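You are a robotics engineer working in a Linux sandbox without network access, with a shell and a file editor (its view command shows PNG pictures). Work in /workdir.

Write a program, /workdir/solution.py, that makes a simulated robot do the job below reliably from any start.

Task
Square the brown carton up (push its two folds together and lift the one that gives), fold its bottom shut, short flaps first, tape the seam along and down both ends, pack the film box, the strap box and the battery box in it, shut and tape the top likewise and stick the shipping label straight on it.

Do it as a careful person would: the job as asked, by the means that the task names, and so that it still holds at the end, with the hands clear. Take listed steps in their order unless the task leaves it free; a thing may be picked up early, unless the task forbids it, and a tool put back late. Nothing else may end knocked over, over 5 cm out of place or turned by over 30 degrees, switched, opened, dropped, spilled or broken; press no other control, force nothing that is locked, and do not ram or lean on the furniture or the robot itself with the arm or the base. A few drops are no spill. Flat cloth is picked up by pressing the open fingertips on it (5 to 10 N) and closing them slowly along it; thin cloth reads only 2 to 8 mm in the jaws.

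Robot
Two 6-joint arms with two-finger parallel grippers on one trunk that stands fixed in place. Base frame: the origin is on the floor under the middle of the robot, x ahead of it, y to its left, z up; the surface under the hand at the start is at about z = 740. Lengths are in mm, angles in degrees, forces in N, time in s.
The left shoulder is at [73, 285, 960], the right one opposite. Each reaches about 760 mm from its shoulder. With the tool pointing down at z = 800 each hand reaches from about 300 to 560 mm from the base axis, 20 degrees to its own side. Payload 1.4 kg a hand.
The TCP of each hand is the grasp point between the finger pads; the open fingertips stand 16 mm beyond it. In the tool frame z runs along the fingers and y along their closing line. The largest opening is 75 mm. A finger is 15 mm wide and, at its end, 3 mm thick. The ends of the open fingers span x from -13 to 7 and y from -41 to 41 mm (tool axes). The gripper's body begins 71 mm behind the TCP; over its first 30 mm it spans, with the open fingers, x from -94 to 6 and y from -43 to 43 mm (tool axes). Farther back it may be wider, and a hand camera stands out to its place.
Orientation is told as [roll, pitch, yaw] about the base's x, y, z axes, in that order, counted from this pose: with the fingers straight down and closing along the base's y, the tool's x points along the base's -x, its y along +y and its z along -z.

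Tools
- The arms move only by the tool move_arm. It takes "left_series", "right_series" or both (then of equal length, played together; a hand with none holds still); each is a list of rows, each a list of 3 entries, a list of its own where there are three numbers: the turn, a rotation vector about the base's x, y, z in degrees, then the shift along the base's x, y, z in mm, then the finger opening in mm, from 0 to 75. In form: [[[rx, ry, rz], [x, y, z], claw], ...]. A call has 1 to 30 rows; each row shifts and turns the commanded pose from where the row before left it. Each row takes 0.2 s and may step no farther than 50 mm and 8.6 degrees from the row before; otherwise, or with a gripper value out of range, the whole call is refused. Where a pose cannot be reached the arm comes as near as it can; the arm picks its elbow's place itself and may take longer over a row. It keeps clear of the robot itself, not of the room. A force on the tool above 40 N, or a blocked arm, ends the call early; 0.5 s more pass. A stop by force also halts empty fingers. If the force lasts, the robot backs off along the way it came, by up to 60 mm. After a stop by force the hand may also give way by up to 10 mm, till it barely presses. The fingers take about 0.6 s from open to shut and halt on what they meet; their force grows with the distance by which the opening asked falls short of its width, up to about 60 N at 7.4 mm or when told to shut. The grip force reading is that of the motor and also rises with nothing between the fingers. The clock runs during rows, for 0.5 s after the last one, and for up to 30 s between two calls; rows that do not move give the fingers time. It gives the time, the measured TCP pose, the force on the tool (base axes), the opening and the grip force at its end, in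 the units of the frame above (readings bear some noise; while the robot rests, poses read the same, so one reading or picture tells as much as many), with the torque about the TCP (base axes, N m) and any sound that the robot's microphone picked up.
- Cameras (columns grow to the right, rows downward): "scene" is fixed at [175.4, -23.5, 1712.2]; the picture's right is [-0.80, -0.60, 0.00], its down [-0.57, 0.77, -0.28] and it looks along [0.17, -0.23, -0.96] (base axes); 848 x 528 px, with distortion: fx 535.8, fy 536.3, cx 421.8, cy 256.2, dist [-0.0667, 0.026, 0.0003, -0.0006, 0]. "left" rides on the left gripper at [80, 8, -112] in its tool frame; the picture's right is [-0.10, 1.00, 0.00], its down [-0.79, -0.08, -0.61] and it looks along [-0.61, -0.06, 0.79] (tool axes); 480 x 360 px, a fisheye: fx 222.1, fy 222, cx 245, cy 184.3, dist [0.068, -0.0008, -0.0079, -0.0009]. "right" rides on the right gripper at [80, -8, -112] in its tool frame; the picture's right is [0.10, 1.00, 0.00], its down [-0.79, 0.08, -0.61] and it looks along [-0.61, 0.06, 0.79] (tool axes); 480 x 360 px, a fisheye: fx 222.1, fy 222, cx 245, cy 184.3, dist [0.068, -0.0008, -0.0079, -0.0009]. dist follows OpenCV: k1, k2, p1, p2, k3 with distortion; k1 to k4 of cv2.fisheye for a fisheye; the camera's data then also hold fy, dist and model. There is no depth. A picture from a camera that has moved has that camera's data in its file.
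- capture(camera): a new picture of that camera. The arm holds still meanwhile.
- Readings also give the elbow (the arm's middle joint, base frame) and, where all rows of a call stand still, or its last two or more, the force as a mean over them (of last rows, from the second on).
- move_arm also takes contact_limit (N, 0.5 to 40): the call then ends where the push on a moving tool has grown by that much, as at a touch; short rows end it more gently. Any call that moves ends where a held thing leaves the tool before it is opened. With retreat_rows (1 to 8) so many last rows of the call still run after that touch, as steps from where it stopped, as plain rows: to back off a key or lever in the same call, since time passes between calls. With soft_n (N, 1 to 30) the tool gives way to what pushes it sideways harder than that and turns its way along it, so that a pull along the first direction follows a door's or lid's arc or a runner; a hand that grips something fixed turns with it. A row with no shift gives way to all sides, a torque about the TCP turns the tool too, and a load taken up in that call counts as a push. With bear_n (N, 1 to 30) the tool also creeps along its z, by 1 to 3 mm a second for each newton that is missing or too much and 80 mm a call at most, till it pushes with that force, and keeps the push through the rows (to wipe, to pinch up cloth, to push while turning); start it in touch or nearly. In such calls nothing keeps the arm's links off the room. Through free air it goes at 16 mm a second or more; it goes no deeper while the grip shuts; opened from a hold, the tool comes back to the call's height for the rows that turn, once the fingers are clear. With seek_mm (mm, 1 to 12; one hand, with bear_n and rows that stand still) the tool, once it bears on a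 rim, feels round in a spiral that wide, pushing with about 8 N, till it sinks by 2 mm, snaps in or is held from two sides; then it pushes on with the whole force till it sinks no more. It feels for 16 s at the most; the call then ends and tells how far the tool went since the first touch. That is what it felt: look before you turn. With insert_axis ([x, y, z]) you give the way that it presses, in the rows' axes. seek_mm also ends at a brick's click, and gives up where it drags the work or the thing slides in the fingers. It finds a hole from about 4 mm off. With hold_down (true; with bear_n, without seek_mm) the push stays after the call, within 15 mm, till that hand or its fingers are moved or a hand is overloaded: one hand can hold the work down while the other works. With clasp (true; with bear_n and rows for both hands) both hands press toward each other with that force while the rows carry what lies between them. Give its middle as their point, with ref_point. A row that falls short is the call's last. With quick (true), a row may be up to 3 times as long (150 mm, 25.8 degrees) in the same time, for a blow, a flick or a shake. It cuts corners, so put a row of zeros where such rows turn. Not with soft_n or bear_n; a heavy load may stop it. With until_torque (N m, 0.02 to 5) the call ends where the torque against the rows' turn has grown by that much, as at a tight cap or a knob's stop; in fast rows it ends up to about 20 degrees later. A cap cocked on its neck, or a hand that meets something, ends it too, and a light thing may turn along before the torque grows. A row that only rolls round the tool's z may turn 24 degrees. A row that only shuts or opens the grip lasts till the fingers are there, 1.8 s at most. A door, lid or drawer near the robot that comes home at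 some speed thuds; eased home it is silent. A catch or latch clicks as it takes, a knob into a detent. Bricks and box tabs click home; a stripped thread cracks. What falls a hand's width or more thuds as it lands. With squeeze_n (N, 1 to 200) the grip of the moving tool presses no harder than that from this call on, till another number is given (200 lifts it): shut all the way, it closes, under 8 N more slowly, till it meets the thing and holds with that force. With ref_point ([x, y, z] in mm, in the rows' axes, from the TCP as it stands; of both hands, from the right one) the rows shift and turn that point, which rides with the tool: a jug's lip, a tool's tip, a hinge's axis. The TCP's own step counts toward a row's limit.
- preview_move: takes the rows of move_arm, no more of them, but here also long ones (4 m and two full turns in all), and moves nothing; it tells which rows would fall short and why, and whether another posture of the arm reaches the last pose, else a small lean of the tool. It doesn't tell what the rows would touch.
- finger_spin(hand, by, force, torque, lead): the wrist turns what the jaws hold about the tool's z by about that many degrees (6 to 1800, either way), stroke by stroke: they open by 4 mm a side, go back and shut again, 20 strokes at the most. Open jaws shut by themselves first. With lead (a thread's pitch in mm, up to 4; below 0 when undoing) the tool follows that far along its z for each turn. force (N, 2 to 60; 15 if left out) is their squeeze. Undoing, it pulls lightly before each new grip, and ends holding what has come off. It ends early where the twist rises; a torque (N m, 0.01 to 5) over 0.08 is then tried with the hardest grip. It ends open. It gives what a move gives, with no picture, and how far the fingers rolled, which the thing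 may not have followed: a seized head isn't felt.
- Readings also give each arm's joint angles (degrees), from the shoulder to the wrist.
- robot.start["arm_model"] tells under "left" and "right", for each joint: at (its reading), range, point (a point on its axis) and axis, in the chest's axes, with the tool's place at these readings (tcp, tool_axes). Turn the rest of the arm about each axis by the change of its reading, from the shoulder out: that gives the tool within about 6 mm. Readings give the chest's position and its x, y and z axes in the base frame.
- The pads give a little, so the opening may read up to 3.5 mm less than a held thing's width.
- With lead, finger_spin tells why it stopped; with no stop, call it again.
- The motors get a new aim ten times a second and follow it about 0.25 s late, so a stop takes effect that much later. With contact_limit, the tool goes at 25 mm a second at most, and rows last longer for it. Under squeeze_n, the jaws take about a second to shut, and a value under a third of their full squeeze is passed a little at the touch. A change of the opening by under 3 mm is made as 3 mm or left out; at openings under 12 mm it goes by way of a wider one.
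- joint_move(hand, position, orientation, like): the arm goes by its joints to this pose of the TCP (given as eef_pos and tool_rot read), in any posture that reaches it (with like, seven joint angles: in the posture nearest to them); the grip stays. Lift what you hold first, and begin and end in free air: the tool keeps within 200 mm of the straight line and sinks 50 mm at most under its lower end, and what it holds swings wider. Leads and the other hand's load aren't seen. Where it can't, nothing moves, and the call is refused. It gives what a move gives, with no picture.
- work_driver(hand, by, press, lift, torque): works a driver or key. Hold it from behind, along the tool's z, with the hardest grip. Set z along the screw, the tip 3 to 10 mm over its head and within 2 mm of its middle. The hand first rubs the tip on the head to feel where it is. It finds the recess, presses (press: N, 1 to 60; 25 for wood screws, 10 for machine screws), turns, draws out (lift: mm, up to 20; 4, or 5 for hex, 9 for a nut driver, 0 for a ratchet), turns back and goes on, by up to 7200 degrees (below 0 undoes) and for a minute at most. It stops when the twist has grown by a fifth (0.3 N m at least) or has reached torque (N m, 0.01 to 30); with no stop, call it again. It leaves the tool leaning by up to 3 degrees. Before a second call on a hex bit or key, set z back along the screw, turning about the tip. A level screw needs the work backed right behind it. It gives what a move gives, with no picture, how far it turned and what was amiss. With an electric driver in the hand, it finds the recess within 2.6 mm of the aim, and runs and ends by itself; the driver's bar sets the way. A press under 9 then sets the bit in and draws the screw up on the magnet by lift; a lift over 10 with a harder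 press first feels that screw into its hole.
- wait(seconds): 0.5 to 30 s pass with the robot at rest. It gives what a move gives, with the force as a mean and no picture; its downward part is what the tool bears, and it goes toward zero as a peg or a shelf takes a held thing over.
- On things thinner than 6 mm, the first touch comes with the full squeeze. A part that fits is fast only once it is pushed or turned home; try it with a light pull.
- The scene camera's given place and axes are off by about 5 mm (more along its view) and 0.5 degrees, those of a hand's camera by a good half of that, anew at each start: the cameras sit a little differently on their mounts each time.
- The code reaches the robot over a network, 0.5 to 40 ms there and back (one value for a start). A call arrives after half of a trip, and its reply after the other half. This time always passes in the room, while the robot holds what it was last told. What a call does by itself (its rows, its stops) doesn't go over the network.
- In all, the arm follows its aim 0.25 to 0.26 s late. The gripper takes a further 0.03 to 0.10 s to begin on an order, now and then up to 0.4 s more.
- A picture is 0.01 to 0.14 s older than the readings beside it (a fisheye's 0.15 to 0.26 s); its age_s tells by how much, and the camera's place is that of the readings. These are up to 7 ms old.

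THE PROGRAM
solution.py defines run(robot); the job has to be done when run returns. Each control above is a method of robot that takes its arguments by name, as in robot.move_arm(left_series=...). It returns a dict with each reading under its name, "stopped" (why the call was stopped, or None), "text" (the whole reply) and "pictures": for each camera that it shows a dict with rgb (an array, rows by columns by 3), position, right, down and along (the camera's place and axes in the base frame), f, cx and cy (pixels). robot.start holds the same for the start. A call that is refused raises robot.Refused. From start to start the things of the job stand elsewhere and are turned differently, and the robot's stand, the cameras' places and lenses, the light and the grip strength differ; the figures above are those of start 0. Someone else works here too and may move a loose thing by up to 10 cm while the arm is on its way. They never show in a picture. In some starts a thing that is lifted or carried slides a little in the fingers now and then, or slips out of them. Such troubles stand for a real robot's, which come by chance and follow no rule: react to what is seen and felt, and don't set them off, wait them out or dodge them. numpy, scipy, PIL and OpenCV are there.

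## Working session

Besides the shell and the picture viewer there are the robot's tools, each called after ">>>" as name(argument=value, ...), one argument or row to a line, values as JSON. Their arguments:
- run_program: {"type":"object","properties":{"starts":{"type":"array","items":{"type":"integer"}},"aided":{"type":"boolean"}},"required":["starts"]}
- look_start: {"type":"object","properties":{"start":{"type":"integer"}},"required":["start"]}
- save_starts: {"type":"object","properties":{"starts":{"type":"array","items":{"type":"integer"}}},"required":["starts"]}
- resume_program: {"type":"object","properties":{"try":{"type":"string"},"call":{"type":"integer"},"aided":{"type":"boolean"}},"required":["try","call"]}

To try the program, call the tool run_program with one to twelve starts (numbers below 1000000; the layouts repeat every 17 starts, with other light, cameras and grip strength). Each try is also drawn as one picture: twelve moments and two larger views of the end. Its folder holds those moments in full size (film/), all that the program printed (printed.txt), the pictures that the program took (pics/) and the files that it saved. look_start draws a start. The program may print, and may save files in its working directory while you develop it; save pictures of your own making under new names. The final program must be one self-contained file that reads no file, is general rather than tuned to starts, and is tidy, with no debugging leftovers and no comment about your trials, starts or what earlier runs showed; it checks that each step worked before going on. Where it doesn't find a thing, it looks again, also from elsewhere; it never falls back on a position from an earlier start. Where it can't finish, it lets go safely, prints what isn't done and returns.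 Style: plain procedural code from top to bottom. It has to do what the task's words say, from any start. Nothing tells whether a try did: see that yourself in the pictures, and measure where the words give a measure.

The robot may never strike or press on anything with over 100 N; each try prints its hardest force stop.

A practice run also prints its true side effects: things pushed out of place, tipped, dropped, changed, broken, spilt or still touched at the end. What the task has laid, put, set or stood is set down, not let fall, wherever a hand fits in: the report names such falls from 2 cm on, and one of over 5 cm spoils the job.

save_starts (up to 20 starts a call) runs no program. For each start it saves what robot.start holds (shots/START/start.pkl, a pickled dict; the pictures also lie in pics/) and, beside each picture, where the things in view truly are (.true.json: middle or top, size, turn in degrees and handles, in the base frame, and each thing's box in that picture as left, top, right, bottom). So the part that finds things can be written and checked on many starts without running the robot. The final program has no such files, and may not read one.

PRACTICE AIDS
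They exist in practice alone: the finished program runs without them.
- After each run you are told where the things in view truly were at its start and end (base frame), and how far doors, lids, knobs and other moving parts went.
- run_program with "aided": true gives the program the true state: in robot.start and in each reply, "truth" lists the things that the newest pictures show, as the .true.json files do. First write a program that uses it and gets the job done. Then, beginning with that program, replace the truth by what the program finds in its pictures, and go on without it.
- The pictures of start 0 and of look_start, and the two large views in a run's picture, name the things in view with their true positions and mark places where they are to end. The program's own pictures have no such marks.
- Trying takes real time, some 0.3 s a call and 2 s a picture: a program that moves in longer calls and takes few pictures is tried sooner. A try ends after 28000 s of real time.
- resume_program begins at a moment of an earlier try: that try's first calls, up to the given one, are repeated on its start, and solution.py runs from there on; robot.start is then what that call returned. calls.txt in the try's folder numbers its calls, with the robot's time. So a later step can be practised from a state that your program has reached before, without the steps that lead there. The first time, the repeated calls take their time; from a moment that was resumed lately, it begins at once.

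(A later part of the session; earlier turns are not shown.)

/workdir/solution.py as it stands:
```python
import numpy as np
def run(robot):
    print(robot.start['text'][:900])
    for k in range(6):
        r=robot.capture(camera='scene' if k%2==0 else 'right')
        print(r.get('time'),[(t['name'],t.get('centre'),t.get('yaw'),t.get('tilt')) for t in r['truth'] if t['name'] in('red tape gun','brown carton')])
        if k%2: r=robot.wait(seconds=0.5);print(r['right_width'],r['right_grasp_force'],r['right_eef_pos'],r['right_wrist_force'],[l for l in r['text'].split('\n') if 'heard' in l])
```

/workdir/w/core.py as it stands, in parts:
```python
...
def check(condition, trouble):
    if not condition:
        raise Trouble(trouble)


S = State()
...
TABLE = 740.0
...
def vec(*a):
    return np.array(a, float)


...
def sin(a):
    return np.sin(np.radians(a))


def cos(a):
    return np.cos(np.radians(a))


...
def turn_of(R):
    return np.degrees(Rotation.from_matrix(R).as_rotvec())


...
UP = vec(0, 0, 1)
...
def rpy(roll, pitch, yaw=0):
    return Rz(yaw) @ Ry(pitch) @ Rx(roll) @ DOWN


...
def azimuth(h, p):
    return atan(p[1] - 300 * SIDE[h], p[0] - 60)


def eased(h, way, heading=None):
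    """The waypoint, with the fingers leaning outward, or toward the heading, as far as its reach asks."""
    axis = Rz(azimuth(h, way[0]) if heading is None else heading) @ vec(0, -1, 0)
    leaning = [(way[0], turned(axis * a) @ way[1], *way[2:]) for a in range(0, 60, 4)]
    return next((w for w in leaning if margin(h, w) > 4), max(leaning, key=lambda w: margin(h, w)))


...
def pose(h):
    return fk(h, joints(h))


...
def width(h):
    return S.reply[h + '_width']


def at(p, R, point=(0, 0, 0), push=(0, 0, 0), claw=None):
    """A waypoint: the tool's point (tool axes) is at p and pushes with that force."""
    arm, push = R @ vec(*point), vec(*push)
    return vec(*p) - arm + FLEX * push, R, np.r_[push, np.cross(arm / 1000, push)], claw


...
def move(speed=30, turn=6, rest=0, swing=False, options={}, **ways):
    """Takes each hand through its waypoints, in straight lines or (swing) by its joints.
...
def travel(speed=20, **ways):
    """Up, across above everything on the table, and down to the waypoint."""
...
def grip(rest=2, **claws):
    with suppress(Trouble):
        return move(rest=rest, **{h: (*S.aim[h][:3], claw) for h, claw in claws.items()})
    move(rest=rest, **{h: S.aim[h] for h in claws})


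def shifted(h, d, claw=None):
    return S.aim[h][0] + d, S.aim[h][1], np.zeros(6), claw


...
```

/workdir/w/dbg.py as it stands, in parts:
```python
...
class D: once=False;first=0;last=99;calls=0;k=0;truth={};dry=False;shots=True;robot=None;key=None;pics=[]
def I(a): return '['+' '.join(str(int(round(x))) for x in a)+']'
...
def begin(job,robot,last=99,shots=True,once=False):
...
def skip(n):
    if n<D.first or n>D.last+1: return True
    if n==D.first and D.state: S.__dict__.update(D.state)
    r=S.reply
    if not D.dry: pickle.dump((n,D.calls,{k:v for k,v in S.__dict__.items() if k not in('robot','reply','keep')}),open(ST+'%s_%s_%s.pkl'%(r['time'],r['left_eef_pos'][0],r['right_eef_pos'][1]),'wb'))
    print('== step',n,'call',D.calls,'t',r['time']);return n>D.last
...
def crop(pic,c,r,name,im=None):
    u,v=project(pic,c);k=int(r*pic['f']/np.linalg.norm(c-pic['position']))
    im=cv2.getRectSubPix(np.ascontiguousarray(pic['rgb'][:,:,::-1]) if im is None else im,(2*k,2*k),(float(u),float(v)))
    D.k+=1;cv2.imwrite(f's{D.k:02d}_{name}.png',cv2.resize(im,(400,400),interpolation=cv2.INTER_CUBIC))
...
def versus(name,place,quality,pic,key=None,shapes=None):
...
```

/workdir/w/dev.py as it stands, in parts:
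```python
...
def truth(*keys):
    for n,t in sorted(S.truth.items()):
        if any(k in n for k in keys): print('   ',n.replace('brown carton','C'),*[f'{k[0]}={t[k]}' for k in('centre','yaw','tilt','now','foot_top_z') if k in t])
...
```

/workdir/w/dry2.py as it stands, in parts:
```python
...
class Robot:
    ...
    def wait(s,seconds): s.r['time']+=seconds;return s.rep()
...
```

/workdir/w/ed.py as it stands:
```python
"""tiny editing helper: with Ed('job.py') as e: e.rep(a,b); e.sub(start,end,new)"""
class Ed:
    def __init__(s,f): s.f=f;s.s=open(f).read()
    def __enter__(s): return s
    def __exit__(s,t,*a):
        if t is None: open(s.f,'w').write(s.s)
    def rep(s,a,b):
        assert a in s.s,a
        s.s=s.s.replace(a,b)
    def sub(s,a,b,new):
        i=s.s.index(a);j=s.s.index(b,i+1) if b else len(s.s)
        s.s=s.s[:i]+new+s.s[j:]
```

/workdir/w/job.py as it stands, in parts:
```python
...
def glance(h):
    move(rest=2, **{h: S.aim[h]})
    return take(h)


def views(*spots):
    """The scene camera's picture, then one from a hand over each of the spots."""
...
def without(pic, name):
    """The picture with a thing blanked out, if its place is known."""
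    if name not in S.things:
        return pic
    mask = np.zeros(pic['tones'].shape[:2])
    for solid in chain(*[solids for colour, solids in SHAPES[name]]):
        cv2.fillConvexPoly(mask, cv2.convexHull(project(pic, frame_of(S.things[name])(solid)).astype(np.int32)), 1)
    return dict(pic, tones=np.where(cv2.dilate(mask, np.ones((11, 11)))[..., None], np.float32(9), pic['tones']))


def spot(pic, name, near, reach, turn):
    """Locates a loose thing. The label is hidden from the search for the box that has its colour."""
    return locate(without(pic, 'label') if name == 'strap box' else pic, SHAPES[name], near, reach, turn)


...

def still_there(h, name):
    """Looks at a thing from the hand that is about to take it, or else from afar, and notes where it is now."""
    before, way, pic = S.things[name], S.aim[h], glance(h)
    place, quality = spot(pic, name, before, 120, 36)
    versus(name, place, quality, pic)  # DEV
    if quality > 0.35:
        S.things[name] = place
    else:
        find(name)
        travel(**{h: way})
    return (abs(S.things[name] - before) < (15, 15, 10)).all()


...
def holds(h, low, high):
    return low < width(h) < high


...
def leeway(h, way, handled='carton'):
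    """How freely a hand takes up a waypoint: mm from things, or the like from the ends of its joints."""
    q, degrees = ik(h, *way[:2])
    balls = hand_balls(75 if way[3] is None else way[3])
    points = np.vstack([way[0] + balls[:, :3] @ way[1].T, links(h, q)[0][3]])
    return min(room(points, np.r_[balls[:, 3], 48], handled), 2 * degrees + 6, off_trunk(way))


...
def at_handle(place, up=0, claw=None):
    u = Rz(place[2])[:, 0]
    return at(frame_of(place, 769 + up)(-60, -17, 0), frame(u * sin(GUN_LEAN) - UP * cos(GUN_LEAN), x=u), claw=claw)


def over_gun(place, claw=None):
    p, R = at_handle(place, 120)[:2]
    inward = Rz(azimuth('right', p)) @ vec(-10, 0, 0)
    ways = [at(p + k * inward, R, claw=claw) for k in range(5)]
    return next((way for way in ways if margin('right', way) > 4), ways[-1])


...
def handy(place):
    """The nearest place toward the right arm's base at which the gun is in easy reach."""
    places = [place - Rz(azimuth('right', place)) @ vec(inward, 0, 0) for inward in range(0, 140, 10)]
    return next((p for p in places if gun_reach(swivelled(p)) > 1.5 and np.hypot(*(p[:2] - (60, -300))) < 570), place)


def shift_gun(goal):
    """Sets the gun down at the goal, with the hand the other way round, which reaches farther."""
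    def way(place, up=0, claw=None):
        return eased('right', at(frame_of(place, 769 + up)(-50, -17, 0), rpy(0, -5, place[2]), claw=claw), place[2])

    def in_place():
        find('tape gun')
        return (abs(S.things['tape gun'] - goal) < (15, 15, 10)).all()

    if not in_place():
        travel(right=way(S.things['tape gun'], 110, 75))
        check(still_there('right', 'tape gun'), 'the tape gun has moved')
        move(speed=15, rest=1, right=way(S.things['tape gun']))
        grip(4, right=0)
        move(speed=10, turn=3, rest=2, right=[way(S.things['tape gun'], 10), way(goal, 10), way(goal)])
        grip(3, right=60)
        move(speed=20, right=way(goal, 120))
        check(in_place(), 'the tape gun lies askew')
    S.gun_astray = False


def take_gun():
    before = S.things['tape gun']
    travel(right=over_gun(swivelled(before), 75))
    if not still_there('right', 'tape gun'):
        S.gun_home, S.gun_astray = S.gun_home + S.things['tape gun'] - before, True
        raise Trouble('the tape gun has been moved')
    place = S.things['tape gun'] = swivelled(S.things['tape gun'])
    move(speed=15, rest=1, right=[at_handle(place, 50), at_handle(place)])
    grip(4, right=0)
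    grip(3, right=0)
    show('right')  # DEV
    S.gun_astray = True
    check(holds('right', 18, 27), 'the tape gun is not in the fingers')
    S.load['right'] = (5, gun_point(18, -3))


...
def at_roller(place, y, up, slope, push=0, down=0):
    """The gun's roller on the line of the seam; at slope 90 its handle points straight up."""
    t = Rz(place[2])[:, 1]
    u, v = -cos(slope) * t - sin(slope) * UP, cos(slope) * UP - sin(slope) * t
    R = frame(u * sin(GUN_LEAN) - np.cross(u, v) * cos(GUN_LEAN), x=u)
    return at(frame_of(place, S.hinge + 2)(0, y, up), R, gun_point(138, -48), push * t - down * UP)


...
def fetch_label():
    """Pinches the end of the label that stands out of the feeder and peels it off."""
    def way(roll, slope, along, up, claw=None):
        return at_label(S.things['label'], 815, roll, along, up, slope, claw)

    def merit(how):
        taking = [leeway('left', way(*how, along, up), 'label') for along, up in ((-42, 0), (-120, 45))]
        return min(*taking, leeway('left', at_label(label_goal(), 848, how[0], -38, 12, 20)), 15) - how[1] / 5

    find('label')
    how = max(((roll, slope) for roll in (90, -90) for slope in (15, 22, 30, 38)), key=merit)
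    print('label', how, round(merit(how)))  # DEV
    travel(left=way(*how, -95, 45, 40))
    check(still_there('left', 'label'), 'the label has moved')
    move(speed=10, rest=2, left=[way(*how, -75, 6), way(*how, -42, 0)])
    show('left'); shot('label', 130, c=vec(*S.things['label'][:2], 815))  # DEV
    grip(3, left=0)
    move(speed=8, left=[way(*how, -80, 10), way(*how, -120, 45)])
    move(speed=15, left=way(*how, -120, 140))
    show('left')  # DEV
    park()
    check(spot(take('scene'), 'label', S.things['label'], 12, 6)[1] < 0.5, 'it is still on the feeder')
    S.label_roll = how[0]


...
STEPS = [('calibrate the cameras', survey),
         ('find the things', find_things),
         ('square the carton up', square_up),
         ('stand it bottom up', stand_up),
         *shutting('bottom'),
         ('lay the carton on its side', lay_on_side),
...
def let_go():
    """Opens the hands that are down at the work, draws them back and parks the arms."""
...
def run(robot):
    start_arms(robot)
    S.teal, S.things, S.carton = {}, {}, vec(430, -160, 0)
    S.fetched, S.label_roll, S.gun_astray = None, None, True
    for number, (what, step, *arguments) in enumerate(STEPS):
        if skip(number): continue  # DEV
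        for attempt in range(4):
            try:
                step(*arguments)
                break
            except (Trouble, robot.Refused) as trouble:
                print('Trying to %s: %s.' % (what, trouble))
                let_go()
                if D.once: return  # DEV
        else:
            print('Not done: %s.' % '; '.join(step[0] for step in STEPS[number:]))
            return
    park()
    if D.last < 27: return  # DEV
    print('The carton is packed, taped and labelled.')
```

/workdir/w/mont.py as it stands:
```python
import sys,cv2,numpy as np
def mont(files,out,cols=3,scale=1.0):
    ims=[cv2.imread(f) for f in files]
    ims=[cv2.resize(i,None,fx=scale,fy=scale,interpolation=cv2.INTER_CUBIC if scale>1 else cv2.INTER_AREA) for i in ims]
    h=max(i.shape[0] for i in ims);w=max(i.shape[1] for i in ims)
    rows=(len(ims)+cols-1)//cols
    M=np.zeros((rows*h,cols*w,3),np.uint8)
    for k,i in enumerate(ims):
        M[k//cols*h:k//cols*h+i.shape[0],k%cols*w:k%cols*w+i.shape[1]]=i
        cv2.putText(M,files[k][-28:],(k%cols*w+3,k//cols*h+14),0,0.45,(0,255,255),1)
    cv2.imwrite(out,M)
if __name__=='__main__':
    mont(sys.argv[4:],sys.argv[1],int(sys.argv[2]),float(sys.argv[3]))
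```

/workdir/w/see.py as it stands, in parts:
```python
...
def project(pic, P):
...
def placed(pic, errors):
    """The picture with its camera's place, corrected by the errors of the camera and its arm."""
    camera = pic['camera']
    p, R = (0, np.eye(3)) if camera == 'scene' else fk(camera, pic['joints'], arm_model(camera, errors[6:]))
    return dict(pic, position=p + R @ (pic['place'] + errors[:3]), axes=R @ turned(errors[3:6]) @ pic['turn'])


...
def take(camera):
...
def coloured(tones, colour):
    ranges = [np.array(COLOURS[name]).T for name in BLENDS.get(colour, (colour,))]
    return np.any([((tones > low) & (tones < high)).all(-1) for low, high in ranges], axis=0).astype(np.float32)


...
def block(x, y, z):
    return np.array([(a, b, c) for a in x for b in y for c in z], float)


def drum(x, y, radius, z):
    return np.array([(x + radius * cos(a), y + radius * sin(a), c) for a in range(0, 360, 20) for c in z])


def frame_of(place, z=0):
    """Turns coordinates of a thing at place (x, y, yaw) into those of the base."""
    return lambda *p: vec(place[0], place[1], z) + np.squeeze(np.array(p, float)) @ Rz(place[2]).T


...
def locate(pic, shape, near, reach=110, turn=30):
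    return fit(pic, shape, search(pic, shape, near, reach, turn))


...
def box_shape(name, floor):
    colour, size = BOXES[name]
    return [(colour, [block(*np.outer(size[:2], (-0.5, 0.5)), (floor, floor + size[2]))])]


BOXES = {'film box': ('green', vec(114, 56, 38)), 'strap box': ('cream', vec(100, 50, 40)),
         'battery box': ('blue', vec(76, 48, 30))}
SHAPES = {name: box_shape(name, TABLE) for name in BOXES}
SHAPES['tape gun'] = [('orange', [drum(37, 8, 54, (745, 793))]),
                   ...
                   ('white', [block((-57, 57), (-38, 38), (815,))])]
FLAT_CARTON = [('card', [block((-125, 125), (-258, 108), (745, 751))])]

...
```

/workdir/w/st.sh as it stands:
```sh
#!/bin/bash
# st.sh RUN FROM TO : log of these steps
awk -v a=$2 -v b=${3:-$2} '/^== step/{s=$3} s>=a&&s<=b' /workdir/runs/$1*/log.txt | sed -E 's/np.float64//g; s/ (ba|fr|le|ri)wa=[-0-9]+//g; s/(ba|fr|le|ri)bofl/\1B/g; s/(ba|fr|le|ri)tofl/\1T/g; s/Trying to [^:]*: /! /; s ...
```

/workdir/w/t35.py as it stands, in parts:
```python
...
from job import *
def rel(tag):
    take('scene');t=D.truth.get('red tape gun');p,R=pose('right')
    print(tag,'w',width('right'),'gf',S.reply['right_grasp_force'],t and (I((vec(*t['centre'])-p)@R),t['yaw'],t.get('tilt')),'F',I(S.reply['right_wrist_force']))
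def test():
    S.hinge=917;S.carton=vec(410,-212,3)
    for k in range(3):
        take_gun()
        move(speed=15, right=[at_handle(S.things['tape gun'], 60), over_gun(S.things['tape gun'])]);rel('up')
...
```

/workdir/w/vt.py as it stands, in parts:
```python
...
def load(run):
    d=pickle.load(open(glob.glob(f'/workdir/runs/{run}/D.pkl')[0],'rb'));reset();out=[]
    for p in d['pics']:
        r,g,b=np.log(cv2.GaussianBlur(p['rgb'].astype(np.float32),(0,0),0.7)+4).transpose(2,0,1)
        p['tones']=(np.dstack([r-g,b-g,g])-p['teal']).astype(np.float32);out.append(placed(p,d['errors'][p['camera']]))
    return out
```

```bash
cd /workdir/w; cat > /tmp/e2.py <<'X'
from ed import Ed
with Ed('see.py') as e:
    e.sub("SHAPES = {name: box_shape","FLAT_CARTON =",'''GUN_FACE_UP = [('orange', [drum(37, 8, 54, (745, 793))]),
               ('red', [drum(37, 8, 35, (796,)), block((-150, -26), (-29, -5), (754, 784))])]
GUN_FACE_DOWN = [('orange', [drum(37, -8, 54, (741, 789))]), ('red', [drum(37, -8, 35, (789,))]),
                 ('grey', [np.array([(-47, -23, 787), (58, -23, 794), (138, 52, 799), (-47, 34, 787)])]),
                 ('red', [block((-150, -50), (5, 29), (746, 776))])]
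LABEL_ON_FEEDER = [('dark', [block((-34, 85), (-60, 60), (TABLE, 813))]), ('white', [block((-57, 57), (-38, 38), (815,))])]
SHAPES = {'tape gun': [GUN_FACE_UP, GUN_FACE_DOWN], 'label': [LABEL_ON_FEEDER], **{name: [box_shape(name, TABLE)] for name in BOXES}}
''')
with Ed('job.py') as e:
    e.rep("for colour, solids in SHAPES[name]]):","for colour, solids in S.looks[name]]):")
    e.sub("def spot(pic, name","def still_there",'''def spot(pic, name, shape, near, reach, turn):
    """Locates a loose thing. The label is hidden from the search for the box that has its colour."""
    return locate(without(pic, 'label') if name == 'strap box' else pic, shape, near, reach, turn)


def find(*names):
    """Looks for loose things all over the table, and notes where they lie and in which of their shapes."""
    best = dict.fromkeys(names, 0.38)
    spots = [('left', (480, 100)), ('right', (460, -560)), ('right', (480, -100)), ('left', (480, 400))]
    for pic in views(*(spots[1:2] + spots if names == ('tape gun',) else spots)):
        for name, shape in [(name, shape) for name in names for shape in SHAPES[name]]:
            if best[name] < 0.64:
                place, quality = spot(pic, name, shape, vec(480, -150, 0), 550, 90 if name in BOXES else 180)
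                versus(name, place, quality, pic, 'down' * (shape is GUN_FACE_DOWN))  # DEV
                if quality > best[name]:
                    best[name], S.things[name], S.looks[name] = quality, place, shape
        if min(best.values()) >= 0.64:
            return
    for name in names:
        check(best[name] > 0.38, 'the %s is nowhere to be seen' % name)


''')
    e.rep("spot(pic, name, before, 120, 36)","spot(pic, name, S.looks[name], before, 120, 36)")
    e.rep("spot(take('scene'), 'label', S.things['label'], 12, 6)","locate(take('scene'), LABEL_ON_FEEDER, S.things['label'], 12, 6)")
    e.rep("S.teal, S.things, S.carton = {}, {}, vec(430, -160, 0)","S.teal, S.things, S.looks, S.carton = {}, {}, {}, vec(430, -160, 0)")
    e.sub("def shift_gun(goal):","def take_gun():",'''def across_handle(place, turn, along, left, z, down=0, claw=None):
    """The right hand across the gun's handle, leaning along it as far as its reach asks."""
    outward = place[2] + 180 * (cos(place[2] - azimuth('right', place)) < 0)
    return eased('right', at(frame_of(place, z)(along, left, 0), rpy(0, 0, place[2] + turn), push=-down * UP, claw=claw), outward)


def fetch_gun_back(goal):
    """Lifts a gun that has fallen so that it hangs from loose fingers, and lays it down face up near the goal."""
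    def taking(turn, z=0, claw=None):
        return across_handle(S.things['tape gun'], turn, -92, 17 if face_down else -17, 765 + z, claw=claw)

    def laying(turn, more, along, z, down=0):
        return across_handle(goal + (0, -2 * more, more), turn + 180 * face_down, along, -17, z, down)

    def merit(how):
        ways = taking(how[0]), taking(how[0], 110), laying(*how, 50, 1000), laying(*how, -92, 769)
        return min(*[leeway('right', way, 'tape gun') for way in ways], 12) - how[1] / 20

    face_down = S.looks['tape gun'] is GUN_FACE_DOWN
    turn, more = max(((turn, more) for turn in (0, 180) for more in range(0, 50, 10)), key=merit)
    print('fetch gun', face_down, turn, more, round(merit((turn, more))))  # DEV
    travel(right=taking(turn, 110, 75))
    check(still_there('right', 'tape gun'), 'the tape gun has moved')
    move(speed=15, rest=1, right=taking(turn))
    move(rest=6, options=dict(squeeze_n=12), right=taking(turn, claw=0))
    check(holds('right', 18, 30), 'the tape gun is not in the fingers')
    hanging = [at((300, -540, 1000), rpy(0, 0, yaw)) for yaw in (S.things['tape gun'][2] + turn, goal[2] + more + turn + 180 * face_down)]
    move(speed=10, right=taking(turn, 110))
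    rel('110')  # DEV
    move(speed=12, turn=4, swing=True, right=hanging[0])
    rel('hang')  # DEV
    move(speed=12, turn=4, swing=True, right=hanging[1])
    rel('turned')  # DEV
    move(speed=12, turn=4, swing=True, right=laying(turn, more, 50, 1000))
    rel('over')  # DEV
    move(speed=8, right=[laying(turn, more, 50 - 245 * sin(a), TABLE + 245 * cos(a), 3) for a in (0, 12, 24, 36)])
    rel('tilted')  # DEV
    move(speed=10, rest=1, right=laying(turn, more, -92, 769))
    rel('laid')  # DEV
    move(rest=3, options=dict(squeeze_n=200), right=shifted('right', 0, 70))
    move(speed=20, right=laying(turn, more, -92, 880))


def shift_gun(goal):
    """Sets the gun down at the goal, with the hand the other way round, which reaches farther."""
    def way(place, up=0, claw=None):
        return eased('right', at(frame_of(place, 769 + up)(-50, -17, 0), rpy(0, -5, place[2]), claw=claw), place[2])

    def within(*tolerance):
        return S.looks['tape gun'] is GUN_FACE_UP and (abs(S.things['tape gun'] - goal) < tolerance).all()

    find('tape gun')
    if not within(160, 160, 55):
        fetch_gun_back(goal)
        find('tape gun')
        check(within(160, 160, 55), 'the tape gun does not lie as it should')
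    if not within(20, 20, 10):
        travel(right=way(S.things['tape gun'], 110, 75))
        check(still_there('right', 'tape gun'), 'the tape gun has moved')
        move(speed=15, rest=1, right=way(S.things['tape gun']))
        grip(4, right=0)
        move(speed=10, turn=3, rest=2, right=[way(S.things['tape gun'], 10), way(goal, 10), way(goal)])
        grip(3, right=60)
        move(speed=20, right=way(goal, 120))
        find('tape gun')
        check(within(20, 20, 10), 'the tape gun lies askew')
    S.gun_astray = False


def gun_in_view():
    return sum(coloured(glance('right')['tones'], colour) for colour in ('orange', 'red')) > 0


''')
with Ed('dbg.py') as e:
    e.s+='''
def rel(tag):
    if D.dry or not D.shots: return
    pic=take('scene');t=D.truth.get('red tape gun');p,R=pose('right')
    print(' ',tag,'w',width('right'),'gf',S.reply['right_grasp_force'],I(p),t and (I(t['centre']),t['yaw'],t.get('tilt')),'F',I(S.reply['right_wrist_force']),S.heard[-2:])
    crop(pic,p-vec(0,0,80),250,tag)
'''
    e.rep("    if n==D.first and D.state: S.__dict__.update(D.state)\n","    if n==D.first and D.state:\n        S.__dict__.update(D.state);S.looks={k:SHAPES[k][0] for k in SHAPES}\n")
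X
PYTHONPATH=$PYTHONPATH:/workdir/w python3 /tmp/e2.py; python3 - <<'X'
import re
s=open('/workdir/w/job.py').read()
a=s.index('def gun_in_view');b=s.index('def take_gun')
s=s[:a]+'''def gun_in_view():
    tones = glance('right')['tones']
    return coloured(tones, 'orange') + coloured(tones, 'red') > 0


'''+s[b:]
open('/workdir/w/job.py','w').write(s)
X
cat > t41.py <<'X'
import pickle,numpy as np,cv2
from job import *
from vs import tones
for run,after in (('099_start74',262),('099_start73',660),('097_start68',262)):
    Dd=pickle.load(open('/workdir/runs/%s/D.pkl'%run,'rb'));S.errors=Dd['errors'];k=0
    for p in Dd['pics']:
        if p['call']>after and k<3:
            k+=1;pic=placed(dict(p,tones=tones(p)),S.errors[p['camera']]);t=p['truth'].get('red tape gun')
            print(run,p['camera'],[(I(a),round(b,2)) for a,b in (locate(pic,sh,vec(480,-150,0),550,180) for sh in SHAPES['tape gun'])],t and (t['centre'],t['yaw']))
X
python3 t41.py
```

```text
099_start74 scene [('[384 -504 58]', np.float64(0.22)), ('[382 -503 77]', np.float64(0.76))] None
099_start74 right [('[383 -501 57]', np.float64(0.15)), ('[385 -499 77]', np.float64(0.69))] ([389.0, -507.0, 767.0], 78.0)
099_start74 left [('[573 -386 -111]', np.float64(0.35)), ('[381 -505 76]', np.float64(0.41))] None
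099_start73 scene [('[322 -578 110]', np.float64(0.36)), ('[319 -582 128]', np.float64(0.81))] ([317.0, -580.0, 767.0], 128.0)
099_start73 right [('[320 -576 109]', np.float64(0.2)), ('[318 -578 127]', np.float64(0.73))] ([317.0, -580.0, 767.0], 128.0)
099_start73 left [('[316 -570 114]', np.float64(0.46)), ('[314 -581 130]', np.float64(0.65))] ([317.0, -580.0, 767.0], 128.0)
097_start68 scene [('[268 -680 105]', np.float64(0.37)), ('[266 -685 122]', np.float64(0.79))] ([273.0, -688.0, 767.0], 122.0)
097_start68 right [('[572 -262 34]', np.float64(0.24)), ('[270 -686 123]', np.float64(0.72))] ([273.0, -688.0, 767.0], 122.0)
097_start68 left [('[263 -678 106]', np.float64(0.45)), ('[262 -684 124]', np.float64(0.62))] ([273.0, -688.0, 767.0], 122.0)
```

```bash
cd /workdir/w; cat > t42.py <<'X'
import job,dbg
from job import *
def cover(tag,ref):
    m=gun_in_view();take('scene');t=D.truth.get('red tape gun');p,R=pose('right')
    print(tag,'cover %.2f size %.2f'%((m&ref).sum()/ref.sum(),m.sum()/ref.sum()),t and I((vec(*t['centre'])-p)@R))
def previews():
    for x in (240,270,300,330):
        o=''
        for y in range(60,301,40):
            for yaw in (0,120):
                w=at((x,y,770),rpy(0,0,yaw));p,R=S.sent['right']
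                r=S.robot.preview_move(right_series=[[turn_of(w[1]@R.T).tolist(),(w[0]-p).tolist(),75]])
                o+='B' if 'body' in r['text'] else 'r' if 'short' in r['text'].split('short by')[0][-5:] or 'short by' in r['text'] else '.'
            o+=' '
        print('preview',x,o)
def tidy():
    for k in range(3):
        try: shift_gun(handy(S.gun_home));return
        except Trouble as t: print('Trying',t);let_go()
def test():
    S.hinge=917;S.carton=vec(410,-212,3)
    if abs(S.gun_home[1]+666)<15:
        travel(right=at((350,100,900),rpy(0,0,60)));previews()
    tidy()
    for k in range(2):
        take_gun();ref=gun_in_view();print('ref',ref.sum())
        move(speed=15, right=[at_handle(S.things['tape gun'], 60), over_gun(S.things['tape gun'])]);cover('up',ref)
        move(swing=True,right=at_roller(S.carton,-190,60,100));cover('swung',ref)
        S.load['right']=None;grip(5,right=26);wait(2);grip(right=60)
        tidy()
def run(robot):
    job.STEPS[2:]=[('test',test)];dbg.begin(job,robot,99,True,True)
X
echo "import sys; sys.path.insert(0,'/workdir/w')
from t42 import run" > ../solution.py; python3 -c "import t42"
```

```text
(no output)
```

>>> run_program(
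  starts=[66,68,73,61],
  aided=true,
)

```text
start 66: the program ran to its end; ended at 428 s after 215 calls; force stops 1, the hardest at 42 N; side effects: none; picture: runs/102_start66/film.png
truly, at the start (base frame, mm): film box middle [684.0, 59.0, 759.0], turned 25.0 degrees; brown carton inside top [466.0, -91.0, 818.0], turned -99.0 degrees; strap box middle [438.0, 132.0, 760.0], turned -30.0 degrees; battery box middle [488.0, 291.0, 755.0], turned -56.0 degrees; shipping label middle [651.0, 192.0, 815.0], turned -80.0 degrees; brown carton front bottom flap middle [422.0, -84.0, 742.0], turned to 0.0 degrees (shut 90.0, open 0.0); brown carton left bottom flap middle [432.0, -50.0, 748.0], turned to 0.0 degrees (shut 90.0, open 0.0); brown carton back bottom flap middle [398.0, -232.0, 751.0], turned to 0.0 degrees (shut 90.0, open 0.0); brown carton left wall middle [516.0, -64.0, 748.0], turned to 2.0 degrees (shut 90.0, open 0.0); brown carton back wall middle [486.0, -246.0, 751.0], turned to 178.0 degrees (shut 90.0, open 0.0); brown carton left top flap middle [599.0, -77.0, 748.0], turned to 0.0 degrees (shut 90.0, open 0.0); brown carton front top flap middle [598.0, -113.0, 742.0], turned to 0.0 degrees (shut 90.0, open 0.0); brown carton back top flap middle [574.0, -261.0, 751.0], turned to 0.0 degrees (shut 90.0, open 0.0)
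truly, at the end (base frame, mm): brown carton middle [510.0, -98.0, 742.0], turned -99.0 degrees; film box middle [684.0, 59.0, 759.0], turned 25.0 degrees; brown carton inside top [466.0, -91.0, 818.0], turned -99.0 degrees; strap box middle [438.0, 132.0, 760.0], turned -30.0 degrees; battery box middle [488.0, 291.0, 755.0], turned -56.0 degrees; shipping label middle [651.0, 192.0, 815.0], turned -80.0 degrees
truly, parts that move: brown carton front bottom flap turns from 90 (shut) to 0 (open) degrees: 0 at the start, 0 to 0 on the way, 0 at the end; brown carton left bottom flap turns from 90 (shut) to 0 (open) degrees: 0 at the start, 0 to 0 on the way, 0 at the end; brown carton back bottom flap turns from 90 (shut) to 0 (open) degrees: 0 at the start, 0 to 0 on the way, 0 at the end; brown carton left wall turns from 90 (shut) to 0 (open) degrees: 2 at the start, 2 to 2 on the way, 2 at the end; brown carton back wall turns from 90 (shut) to 0 (open) degrees: 178 at the start, 178 to 178 on the way, 178 at the end; brown carton left top flap turns from 90 (shut) to 0 (open) degrees: 0 at the start, 0 to 0 on the way, 0 at the end; brown carton front top flap turns from 90 (shut) to 0 (open) degrees: 0 at the start, 0 to 0 on the way, 0 at the end; brown carton back top flap turns from 90 (shut) to 0 (open) degrees: 0 at the start, 0 to 0 on the way, 0 at the end

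start 68: the program ran to its end; ended at 264 s after 194 calls; force stops 2, the hardest at 40 N; side effects: none; picture: runs/102_start68/film.png
truly, at the start (base frame, mm): brown carton middle [317.0, -256.0, 742.0], turned -66.0 degrees; film box middle [485.0, -88.0, 759.0], turned 177.0 degrees; brown carton inside top [276.0, -274.0, 818.0], turned -66.0 degrees; strap box middle [314.0, -70.0, 760.0], turned 33.0 degrees; battery box middle [304.0, 76.0, 755.0], turned 45.0 degrees; shipping label middle [493.0, 83.0, 815.0], turned -116.0 degrees; brown carton back bottom flap middle [298.0, -429.0, 751.0], turned to 0.0 degrees (shut 90.0, open 0.0); brown carton back wall middle [379.0, -392.0, 751.0], turned to 178.0 degrees (shut 90.0, open 0.0); brown carton front bottom flap middle [236.0, -293.0, 742.0], turned to 0.0 degrees (shut 90.0, open 0.0); brown carton back top flap middle [460.0, -355.0, 751.0], turned to 0.0 degrees (shut 90.0, open 0.0); brown carton left bottom flap middle [225.0, -259.0, 748.0], turned to 0.0 degrees (shut 90.0, open 0.0); brown carton left wall middle [302.0, -224.0, 748.0], turned to 2.0 degrees (shut 90.0, open 0.0); brown carton front top flap middle [398.0, -219.0, 742.0], turned to 0.0 degrees (shut 90.0, open 0.0); brown carton left top flap middle [380.0, -189.0, 748.0], turned to 0.0 degrees (shut 90.0, open 0.0); red tape gun middle [364.0, -666.0, 769.0], turned 10.0 degrees; label feeder middle [516.0, 72.0, 777.0], turned -116.0 degrees
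truly, at the end (base frame, mm): brown carton middle [311.0, -250.0, 742.0], turned -62.0 degrees; film box middle [485.0, -88.0, 759.0], turned 177.0 degrees; brown carton inside top [271.0, -271.0, 818.0], turned -62.0 degrees; strap box middle [314.0, -70.0, 760.0], turned 33.0 degrees; battery box middle [304.0, 76.0, 755.0], turned 45.0 degrees; shipping label middle [493.0, 83.0, 815.0], turned -116.0 degrees; brown carton back bottom flap middle [302.0, -424.0, 751.0], turned to -0.1 degrees (shut 90.0, open 0.0)
truly, parts that move: brown carton back bottom flap turns from 90 (shut) to 0 (open) degrees: 0 at the start, -0.1 to 0 on the way, -0.1 at the end; brown carton back wall turns from 90 (shut) to 0 (open) degrees: 178 at the start, 178 to 178 on the way, 178 at the end; brown carton front bottom flap turns from 90 (shut) to 0 (open) degrees: 0 at the start, 0 to 0.3 on the way, 0.3 at the end; brown carton back top flap turns from 90 (shut) to 0 (open) degrees: 0 at the start, -1 to 0 on the way, -1 at the end; brown carton left bottom flap turns from 90 (shut) to 0 (open) degrees: 0 at the start, 0 to 0 on the way, 0 at the end; brown carton left wall turns from 90 (shut) to 0 (open) degrees: 2 at the start, 2 to 2 on the way, 2 at the end; brown carton front top flap turns from 90 (shut) to 0 (open) degrees: 0 at the start, 0 to 0.1 on the way, 0.1 at the end; brown carton left top flap turns from 90 (shut) to 0 (open) degrees: 0 at the start, -0.1 to 0 on the way, -0.1 at the end

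start 73: the program ran to its end; ended at 442 s after 214 calls; force stops 0; side effects: none; picture: runs/102_start73/film.png
truly, at the start (base frame, mm): brown carton middle [360.0, -220.0, 742.0], turned -78.0 degrees; film box middle [563.0, -100.0, 759.0], turned -13.0 degrees; brown carton inside top [316.0, -230.0, 818.0], turned -78.0 degrees; strap box middle [355.0, -21.0, 760.0], turned -143.0 degrees; battery box middle [267.0, 148.0, 755.0], turned -52.0 degrees; shipping label middle [496.0, 157.0, 815.0], turned -104.0 degrees; brown carton left bottom flap middle [270.0, -204.0, 748.0], turned to 0.0 degrees (shut 90.0, open 0.0); brown carton front bottom flap middle [273.0, -239.0, 742.0], turned to 0.0 degrees (shut 90.0, open 0.0); brown carton left wall middle [353.0, -186.0, 748.0], turned to 2.0 degrees (shut 90.0, open 0.0); brown carton back bottom flap middle [305.0, -385.0, 751.0], turned to 0.0 degrees (shut 90.0, open 0.0); brown carton back wall middle [392.0, -367.0, 751.0], turned to 178.0 degrees (shut 90.0, open 0.0); brown carton left top flap middle [436.0, -168.0, 748.0], turned to 0.0 degrees (shut 90.0, open 0.0); brown carton front top flap middle [447.0, -202.0, 742.0], turned to 0.0 degrees (shut 90.0, open 0.0); brown carton back top flap middle [478.0, -348.0, 751.0], turned to 0.0 degrees (shut 90.0, open 0.0); label feeder middle [521.0, 151.0, 777.0], turned -104.0 degrees; red tape gun middle [414.0, -616.0, 769.0], turned 10.0 degrees
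truly, at the end (base frame, mm): brown carton middle [360.0, -219.0, 742.0], turned -78.0 degrees; film box middle [563.0, -100.0, 759.0], turned -13.0 degrees; brown carton inside top [316.0, -229.0, 818.0], turned -78.0 degrees; strap box middle [355.0, -21.0, 760.0], turned -143.0 degrees; battery box middle [267.0, 148.0, 755.0], turned -52.0 degrees; shipping label middle [496.0, 157.0, 815.0], turned -104.0 degrees
truly, parts that move: brown carton left bottom flap turns from 90 (shut) to 0 (open) degrees: 0 at the start, 0 to 0.2 on the way, 0.2 at the end; brown carton front bottom flap turns from 90 (shut) to 0 (open) degrees: 0 at the start, 0 to 0.2 on the way, 0.2 at the end; brown carton left wall turns from 90 (shut) to 0 (open) degrees: 2 at the start, 2 to 2 on the way, 2 at the end; brown carton back bottom flap turns from 90 (shut) to 0 (open) degrees: 0 at the start, 0 to 0.1 on the way, 0.1 at the end; brown carton back wall turns from 90 (shut) to 0 (open) degrees: 178 at the start, 178 to 178 on the way, 178 at the end; brown carton left top flap turns from 90 (shut) to 0 (open) degrees: 0 at the start, 0 to 0.3 on the way, 0.3 at the end; brown carton front top flap turns from 90 (shut) to 0 (open) degrees: 0 at the start, 0 to 0.1 on the way, 0.1 at the end; brown carton back top flap turns from 90 (shut) to 0 (open) degrees: 0 at the start, 0 to 0.1 on the way, 0.1 at the end

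start 61: the program ran to its end; ended at 448 s after 211 calls; force stops 1, the hardest at 40 N; side effects: order gun on the floor; picture: runs/102_start61/film.png
truly, at the start (base frame, mm): brown carton middle [546.0, -250.0, 742.0], turned -102.0 degrees; film box middle [609.0, -36.0, 759.0], turned 20.0 degrees; brown carton inside top [502.0, -240.0, 818.0], turned -102.0 degrees; strap box middle [468.0, -23.0, 760.0], turned 150.0 degrees; battery box middle [440.0, 110.0, 755.0], turned 75.0 degrees; shipping label middle [615.0, 176.0, 815.0], turned -117.0 degrees; brown carton front bottom flap middle [459.0, -231.0, 742.0], turned to 0.0 degrees (shut 90.0, open 0.0); brown carton left bottom flap middle [470.0, -198.0, 748.0], turned to 0.0 degrees (shut 90.0, open 0.0); brown carton back bottom flap middle [428.0, -378.0, 751.0], turned to 0.0 degrees (shut 90.0, open 0.0); brown carton right bottom flap middle [424.0, -413.0, 744.0], turned to -0.0 degrees (shut 90.0, open 0.0); brown carton left wall middle [553.0, -215.0, 748.0], turned to 2.0 degrees (shut 90.0, open 0.0); brown carton back wall middle [515.0, -396.0, 751.0], turned to 178.0 degrees (shut 90.0, open 0.0); brown carton left top flap middle [636.0, -233.0, 748.0], turned to 0.0 degrees (shut 90.0, open 0.0); brown carton front top flap middle [633.0, -268.0, 742.0], turned to 0.0 degrees (shut 90.0, open 0.0); brown carton back top flap middle [601.0, -415.0, 751.0], turned to 0.0 degrees (shut 90.0, open 0.0)
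truly, at the end (base frame, mm): brown carton middle [546.0, -249.0, 742.0], turned -102.0 degrees; film box middle [609.0, -36.0, 759.0], turned 20.0 degrees; brown carton inside top [503.0, -239.0, 818.0], turned -102.0 degrees; strap box middle [468.0, -23.0, 760.0], turned 150.0 degrees; battery box middle [460.0, 91.0, 764.0], turned 66.0 degrees; shipping label middle [615.0, 178.0, 815.0], turned -118.0 degrees
truly, parts that move: brown carton front bottom flap turns from 90 (shut) to 0 (open) degrees: 0 at the start, 0 to 0.6 on the way, 0.6 at the end; brown carton left bottom flap turns from 90 (shut) to 0 (open) degrees: 0 at the start, -0.8 to 0 on the way, -0.8 at the end; brown carton back bottom flap turns from 90 (shut) to 0 (open) degrees: 0 at the start, 0 to 0.4 on the way, 0.4 at the end; brown carton right bottom flap turns from 90 (shut) to 0 (open) degrees: -0 at the start, -0 to -0 on the way, -0 at the end; brown carton left wall turns from 90 (shut) to 0 (open) degrees: 2 at the start, 2 to 2 on the way, 2 at the end; brown carton back wall turns from 90 (shut) to 0 (open) degrees: 178 at the start, 178 to 178 on the way, 178 at the end; brown carton left top flap turns from 90 (shut) to 0 (open) degrees: 0 at the start, 0 to 0.2 on the way, 0.2 at the end; brown carton front top flap turns from 90 (shut) to 0 (open) degrees: 0 at the start, -0.1 to 0 on the way, -0.1 at the end
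```

```bash
cd /workdir/w; for s in 73 66; do echo "--- $s"; W=125 N=46 X="q0\.[0-3]|q-" ./st.sh 102_start$s 2; done
```

```text
--- 73
== step 2 call 54 t 85.0
  see tape gun scene [415 -614 11] q0.79  
  see tape gun right [418 -617 11] q0.83  true [414 -616 769] 10.0
 r tip[365 -644 751] err[-2 1 -3][0 0 0] F[-2 0 5] w21.7
ref 18772
up cover 0.98 size 1.03 [55 -20 14]
swung cover 0.71 size 0.93 [61 -15 10]
  see tape gun scene [808 -384 150] q0.48 down 
  see tape gun right [816 26 27] q0.47 down true [447 -576 789] 105.0
  see tape gun right [824 34 27] q0.46 down true [447 -576 789] 105.0
  see tape gun right [136 2 -101] q0.53 down 
  see tape gun left [388 390 168] q0.55 down 
fetch gun True 0 0 -296
UNREACH right [ 474.  354. 1010.] [  71.   85.   14.    3.  155. -116.]
UNREACH right [474. 354. 875.] [  70.   86.   14.   69.  146. -102.]
UNREACH right [474. 354. 875.] [  70.   86.   14.   69.  146. -102.]
  see tape gun right [498 356 175] q0.48  
Trying the tape gun has moved
UNREACH right [474. 354. 875.] [  70.   86.   14.   69.  146. -102.]
UNREACH right [438. 362. 915.] [  74.   92.   14.   -0.  156. -110.]
UNREACH right [ 438.  362. 1010.] [  73.   86.   14.   -5.  157. -114.]
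STOP ['right hand out of reach, approached as far as the arm can: row 11 (row 11: joint 3 at its end (1 is at the shoulder); 
  see tape gun scene [800 -388 148] q0.48 down 
  see tape gun right [828 36 24] q0.46 down true [447 -576 789] 105.0
  see tape gun right [812 28 26] q0.46 down true [447 -576 789] 105.0
  see tape gun right [142 -6 -100] q0.53 down 
  see tape gun left [440 425 148] q0.51 down 
fetch gun True 180 0 -31
STOP ["right hand out of reach, approached as far as the arm can: row 7 (row 7: the arm would meet the robot's body; short by
Trying an arm was stopped on its way
  see tape gun scene [800 -385 152] q0.48 down 
  see tape gun right [816 34 26] q0.46 down true [447 -576 789] 105.0
  see tape gun right [816 33 26] q0.46 down true [447 -576 789] 105.0
  see tape gun right [124 18 -102] q0.52 down 
  see tape gun left [400 486 168] q0.52 down 
fetch gun True 0 0 -451
UNREACH right [ 486.  450. 1010.] [  72.   85.   14.    7.  155. -111.]
UNREACH right [486. 450. 875.] [ 72.  86.  14.  71. 146. -99.]
UNREACH right [486. 450. 875.] [ 72.  86.  14.  71. 146. -99.]
  see tape gun right [508 357 174] q0.48  
Trying the tape gun has moved
UNREACH right [486. 450. 875.] [ 72.  86.  14.  71. 146. -99.]
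UNREACH right [450. 458. 915.] [  75.   91.   14.    5.  156. -106.]
UNREACH right [ 450.  458. 1010.] [  75.   86.   14.   -7.  156. -111.]
STOP ['right hand out of reach, approached as far as the arm can: row 9 (row 9: joint 3 at its end (1 is at the shoulder); sh
UNREACH right [ 545.  336. 1010.] [47. 70. 14. 49. 74. 57.]
--- 66
== step 2 call 54 t 84.2
  see tape gun scene [566 -512 11] q0.76  
  see tape gun right [571 -511 10] q0.67  true [564 -516 769] 10.0
  see tape gun scene [475 -476 11] q0.79  
  see tape gun right [478 -475 11] q0.69  true [473 -480 769] 10.0
 r tip[426 -503 751] err[0 -2 -2][-1 0 0] F[-1 -1 5] w21.8
ref 19491
up cover 0.99 size 1.03 [54 -15 12]
swung cover 0.88 size 1.02 [59 -23 10]
  see tape gun scene [393 -512 129] q0.83 down 
fetch gun True 180 0 12
  see tape gun scene [393 -512 129] q0.83 down 
  110 w 21.8 gf 13.8 [436 -594 857] ('[393 -523 806]', 129.0, 154) F [-1 0 -6] ['heard: thud']
UNREACH right [ 300. -540. 1000.] [-46.  29.  64.  90.  90.   8.]
  hang w 22.0 gf 15.2 [313 -551 986] ('[309 -528 883]', 130.0, 107) F [8 -6 -1] ['heard: thud']
  turned w 21.8 gf 14.7 [309 -540 987] ('[281 -534 884]', -173.0, 106) F [6 -6 -1] ['heard: thud']
  over w 21.8 gf 14.6 [508 -474 999] ('[500 -467 893]', -152.0, 93) F [-11 5 -6] ['heard: thud']
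  tilted w 28.6 gf 15.6 [396 -530 966] ('[393 -559 866]', -96.0, 96) F [4 0 8] ['heard: thud']
STOP row 16 (right hand): the force on the tool passed its limit at 42 N 
Trying an arm was stopped on its way
  see tape gun scene [916 -318 168] q0.53 down 
  see tape gun right [912 54 21] q0.47 down 
fetch gun True 0 0 -313
UNREACH right [1003. -353. 1010.] [  -2.   87.   14.   -3.   98. -172.]
UNREACH right [1003. -353.  875.] [  -2.   89.   14.   23.   98. -171.]
UNREACH right [1003. -353.  875.] [  -2.   89.   14.   23.   98. -171.]
  see tape gun right [944 -268 208] q0.43  
Trying the tape gun has moved
UNREACH right [1003. -353.  875.] [  -2.   89.   14.   23.   98. -171.]
UNREACH right [ 966. -346.  915.] [  -1.   93.   14.   -0.   99. -171.]
UNREACH right [ 966. -346. 1010.] [  -1.   87.   14.   -3.   99. -172.]
  see tape gun scene [916 -318 168] q0.53 down 
  see tape gun right [904 58 21] q0.47 down 
fetch gun True 0 0 -313
UNREACH right [1003. -353. 1010.] [  -2.   87.   14.   -3.   98. -172.]
UNREACH right [1003. -353.  875.] [  -2.   89.   14.   23.   98. -171.]
UNREACH right [1003. -353.  875.] [  -2.   89.   14.   23.   98. -171.]
  see tape gun right [945 -267 208] q0.42  
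Trying the tape gun has moved
UNREACH right [1003. -353.  875.] [  -2.   89.   14.   23.   98. -171.]
UNREACH right [ 966. -346.  915.] [  -1.   93.   14.   -0.   99. -171.]
UNREACH right [ 966. -346. 1010.] [  -1.   87.   14.   -3.   99. -172.]
UNREACH right [ 950. -227. 1010.] [  8.  72.  14.  52. 101. -31.]
UNREACH right [ 950. -227.  889.] [  7.  81.  14.  99.  98. -31.]
UNREACH right [ 950. -227.  889.] [  7.  81.  14.  99.  98. -31.]
UNREACH right [ 950. -227. 1010.] [  8.  72.  14.  52. 101. -31.]
```

```bash
cd /workdir/w; for s in 68 61; do echo "--- $s"; W=125 N=26 X="q0\.[0-5]|q-|UNREACH" ./st.sh 102_start$s 2; done; python3 mont.py a.png 5 0.75 ../runs/102_start66/s0[1-5]*.png $(ls ../runs/102_start68/s0[1-5]*.png 2>/dev/null); ls ../runs/102_start6[168]/*.png | tr '\n' ' ' | sed 's#../runs/102_##g'
```

```text
--- 68
== step 2 call 54 t 84.3
preview 240 .B .B .B .r rr rr rr 
preview 270 .. .. .. rr rr rr rr 
preview 300 .. .. .. rr rr rr rr 
preview 330 .. .. rr rr rr rr rr 
  see tape gun scene [357 -659 11] q0.78  
  see tape gun right [358 -664 11] q0.85  true [364 -666 769] 10.0
 r tip[304 -692 752] err[-2 -1 -1][0 0 0] F[0 -1 5] w21.9
ref 17554
up cover 0.98 size 1.04 [60 -13 19]
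swung cover 0.64 size 0.84 [60 -21 18]
  see tape gun scene [512 -573 78] q0.73  
fetch gun False 0 0 12
  see tape gun scene [512 -573 78] q0.73  
  110 w 22.1 gf 10.4 [508 -660 855] ('[508 -576 815]', 77.0, 19) F [-2 1 -6] ['heard: thud']
STOP row 6 (right hand): the held thing left the tool
Trying an arm was stopped on its way
  see tape gun scene [546 -605 92] q0.72  
fetch gun False 180 0 10
  see tape gun scene [546 -605 92] q0.72  
Trying the tape gun is not in the fingers
  see tape gun scene [567 -594 92] q0.74  
fetch gun False 0 0 -11
STOP row 4 (right hand): the force on the tool passed its limit at 40 N 
Trying an arm was stopped on its way
STOP row 3 (right hand): the force on the tool passed its limit at 40 N 
--- 61
== step 2 call 54 t 84.8
  see tape gun scene [554 -611 11] q0.80  
  see tape gun right [555 -614 11] q0.69  true [564 -616 769] 10.0
 r tip[503 -644 753] err[0 -4 0][-1 0 -1] F[-6 5 3] w21.8
ref 17521
up cover 0.97 size 1.02 [66 -13 21]
swung cover 0.82 size 1.05 [62 -22 20]
fetch gun True 0 0 -412
Trying the tape gun has moved
fetch gun True 0 0 -384
Trying the tape gun is not in the fingers
fetch gun True 0 0 -384
STOP row 9 (right hand): the force on the tool passed its limit at 40 N 
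Trying an arm was stopped on its way
! the tape gun has been moved.
END t 448.4 calls 211
start61/film.png start66/film.png start66/s01_110.png start66/s02_hang.png start66/s03_turned.png start66/s04_over.png start66/s05_tilted.png start68/film.png start68/s01_110.png 
```

View /workdir/w/a.png

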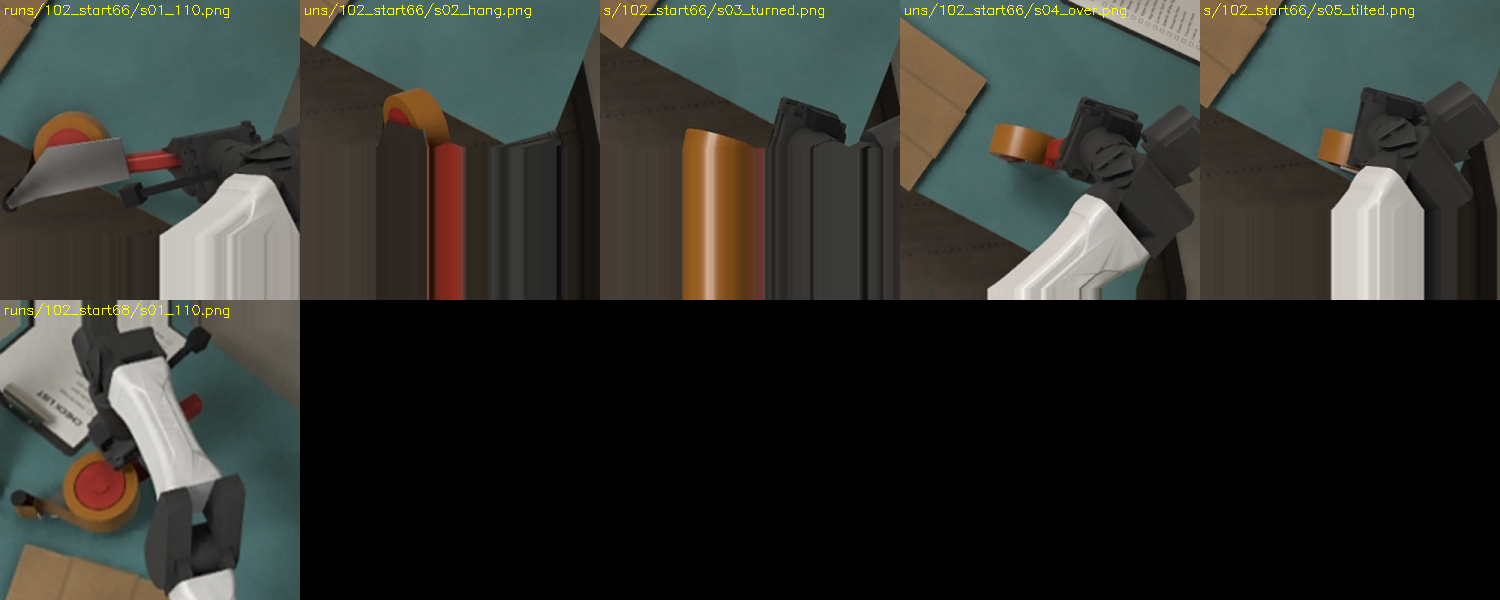

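```bash
cd /workdir/w; cat > t37.py <<'X'
import pickle,numpy as np,cv2,sys
from dbg import *
ims=[]
for run in sys.argv[1:]:
    run,after=run.split('@');Dd=pickle.load(open('/workdir/runs/%s/D.pkl'%run,'rb'));S.errors=Dd['errors']
    P=[p for p in Dd['pics'] if p['call']>int(after)]
    t=next(t for t in (p['truth'].get('red tape gun') for p in P) if t and t['centre'][2]<830 and t['tilt']>10);print(t)
    k=next(k for k,p in enumerate(P) if p['truth'].get('red tape gun')==t)
    for p in P[max(k-1,0):k+2]:
        pic=placed(p,S.errors[p['camera']]);c=vec(*t['centre'])
        g=np.arange(-190,191,1.25);Q=c+np.dstack([*np.meshgrid(-g,-g,indexing='ij'),np.zeros((len(g),)*2)])
        ims.append(cv2.remap(p['rgb'][:,:,::-1],project(pic,Q).astype(np.float32),None,cv2.INTER_CUBIC))
cv2.imwrite('a.png',np.hstack(ims))
X
python3 t37.py 102_start73@70
```

```text
{'name': 'red tape gun', 'centre': [447.0, -576.0, 789.0], 'size': [307.0, 125.0, 58.0], 'yaw': 105.0, 'tilt': 90, 'foot_top_z': [676.0, 903.0], 'handles': [[471.0, -667.0, 772.0]]}
```

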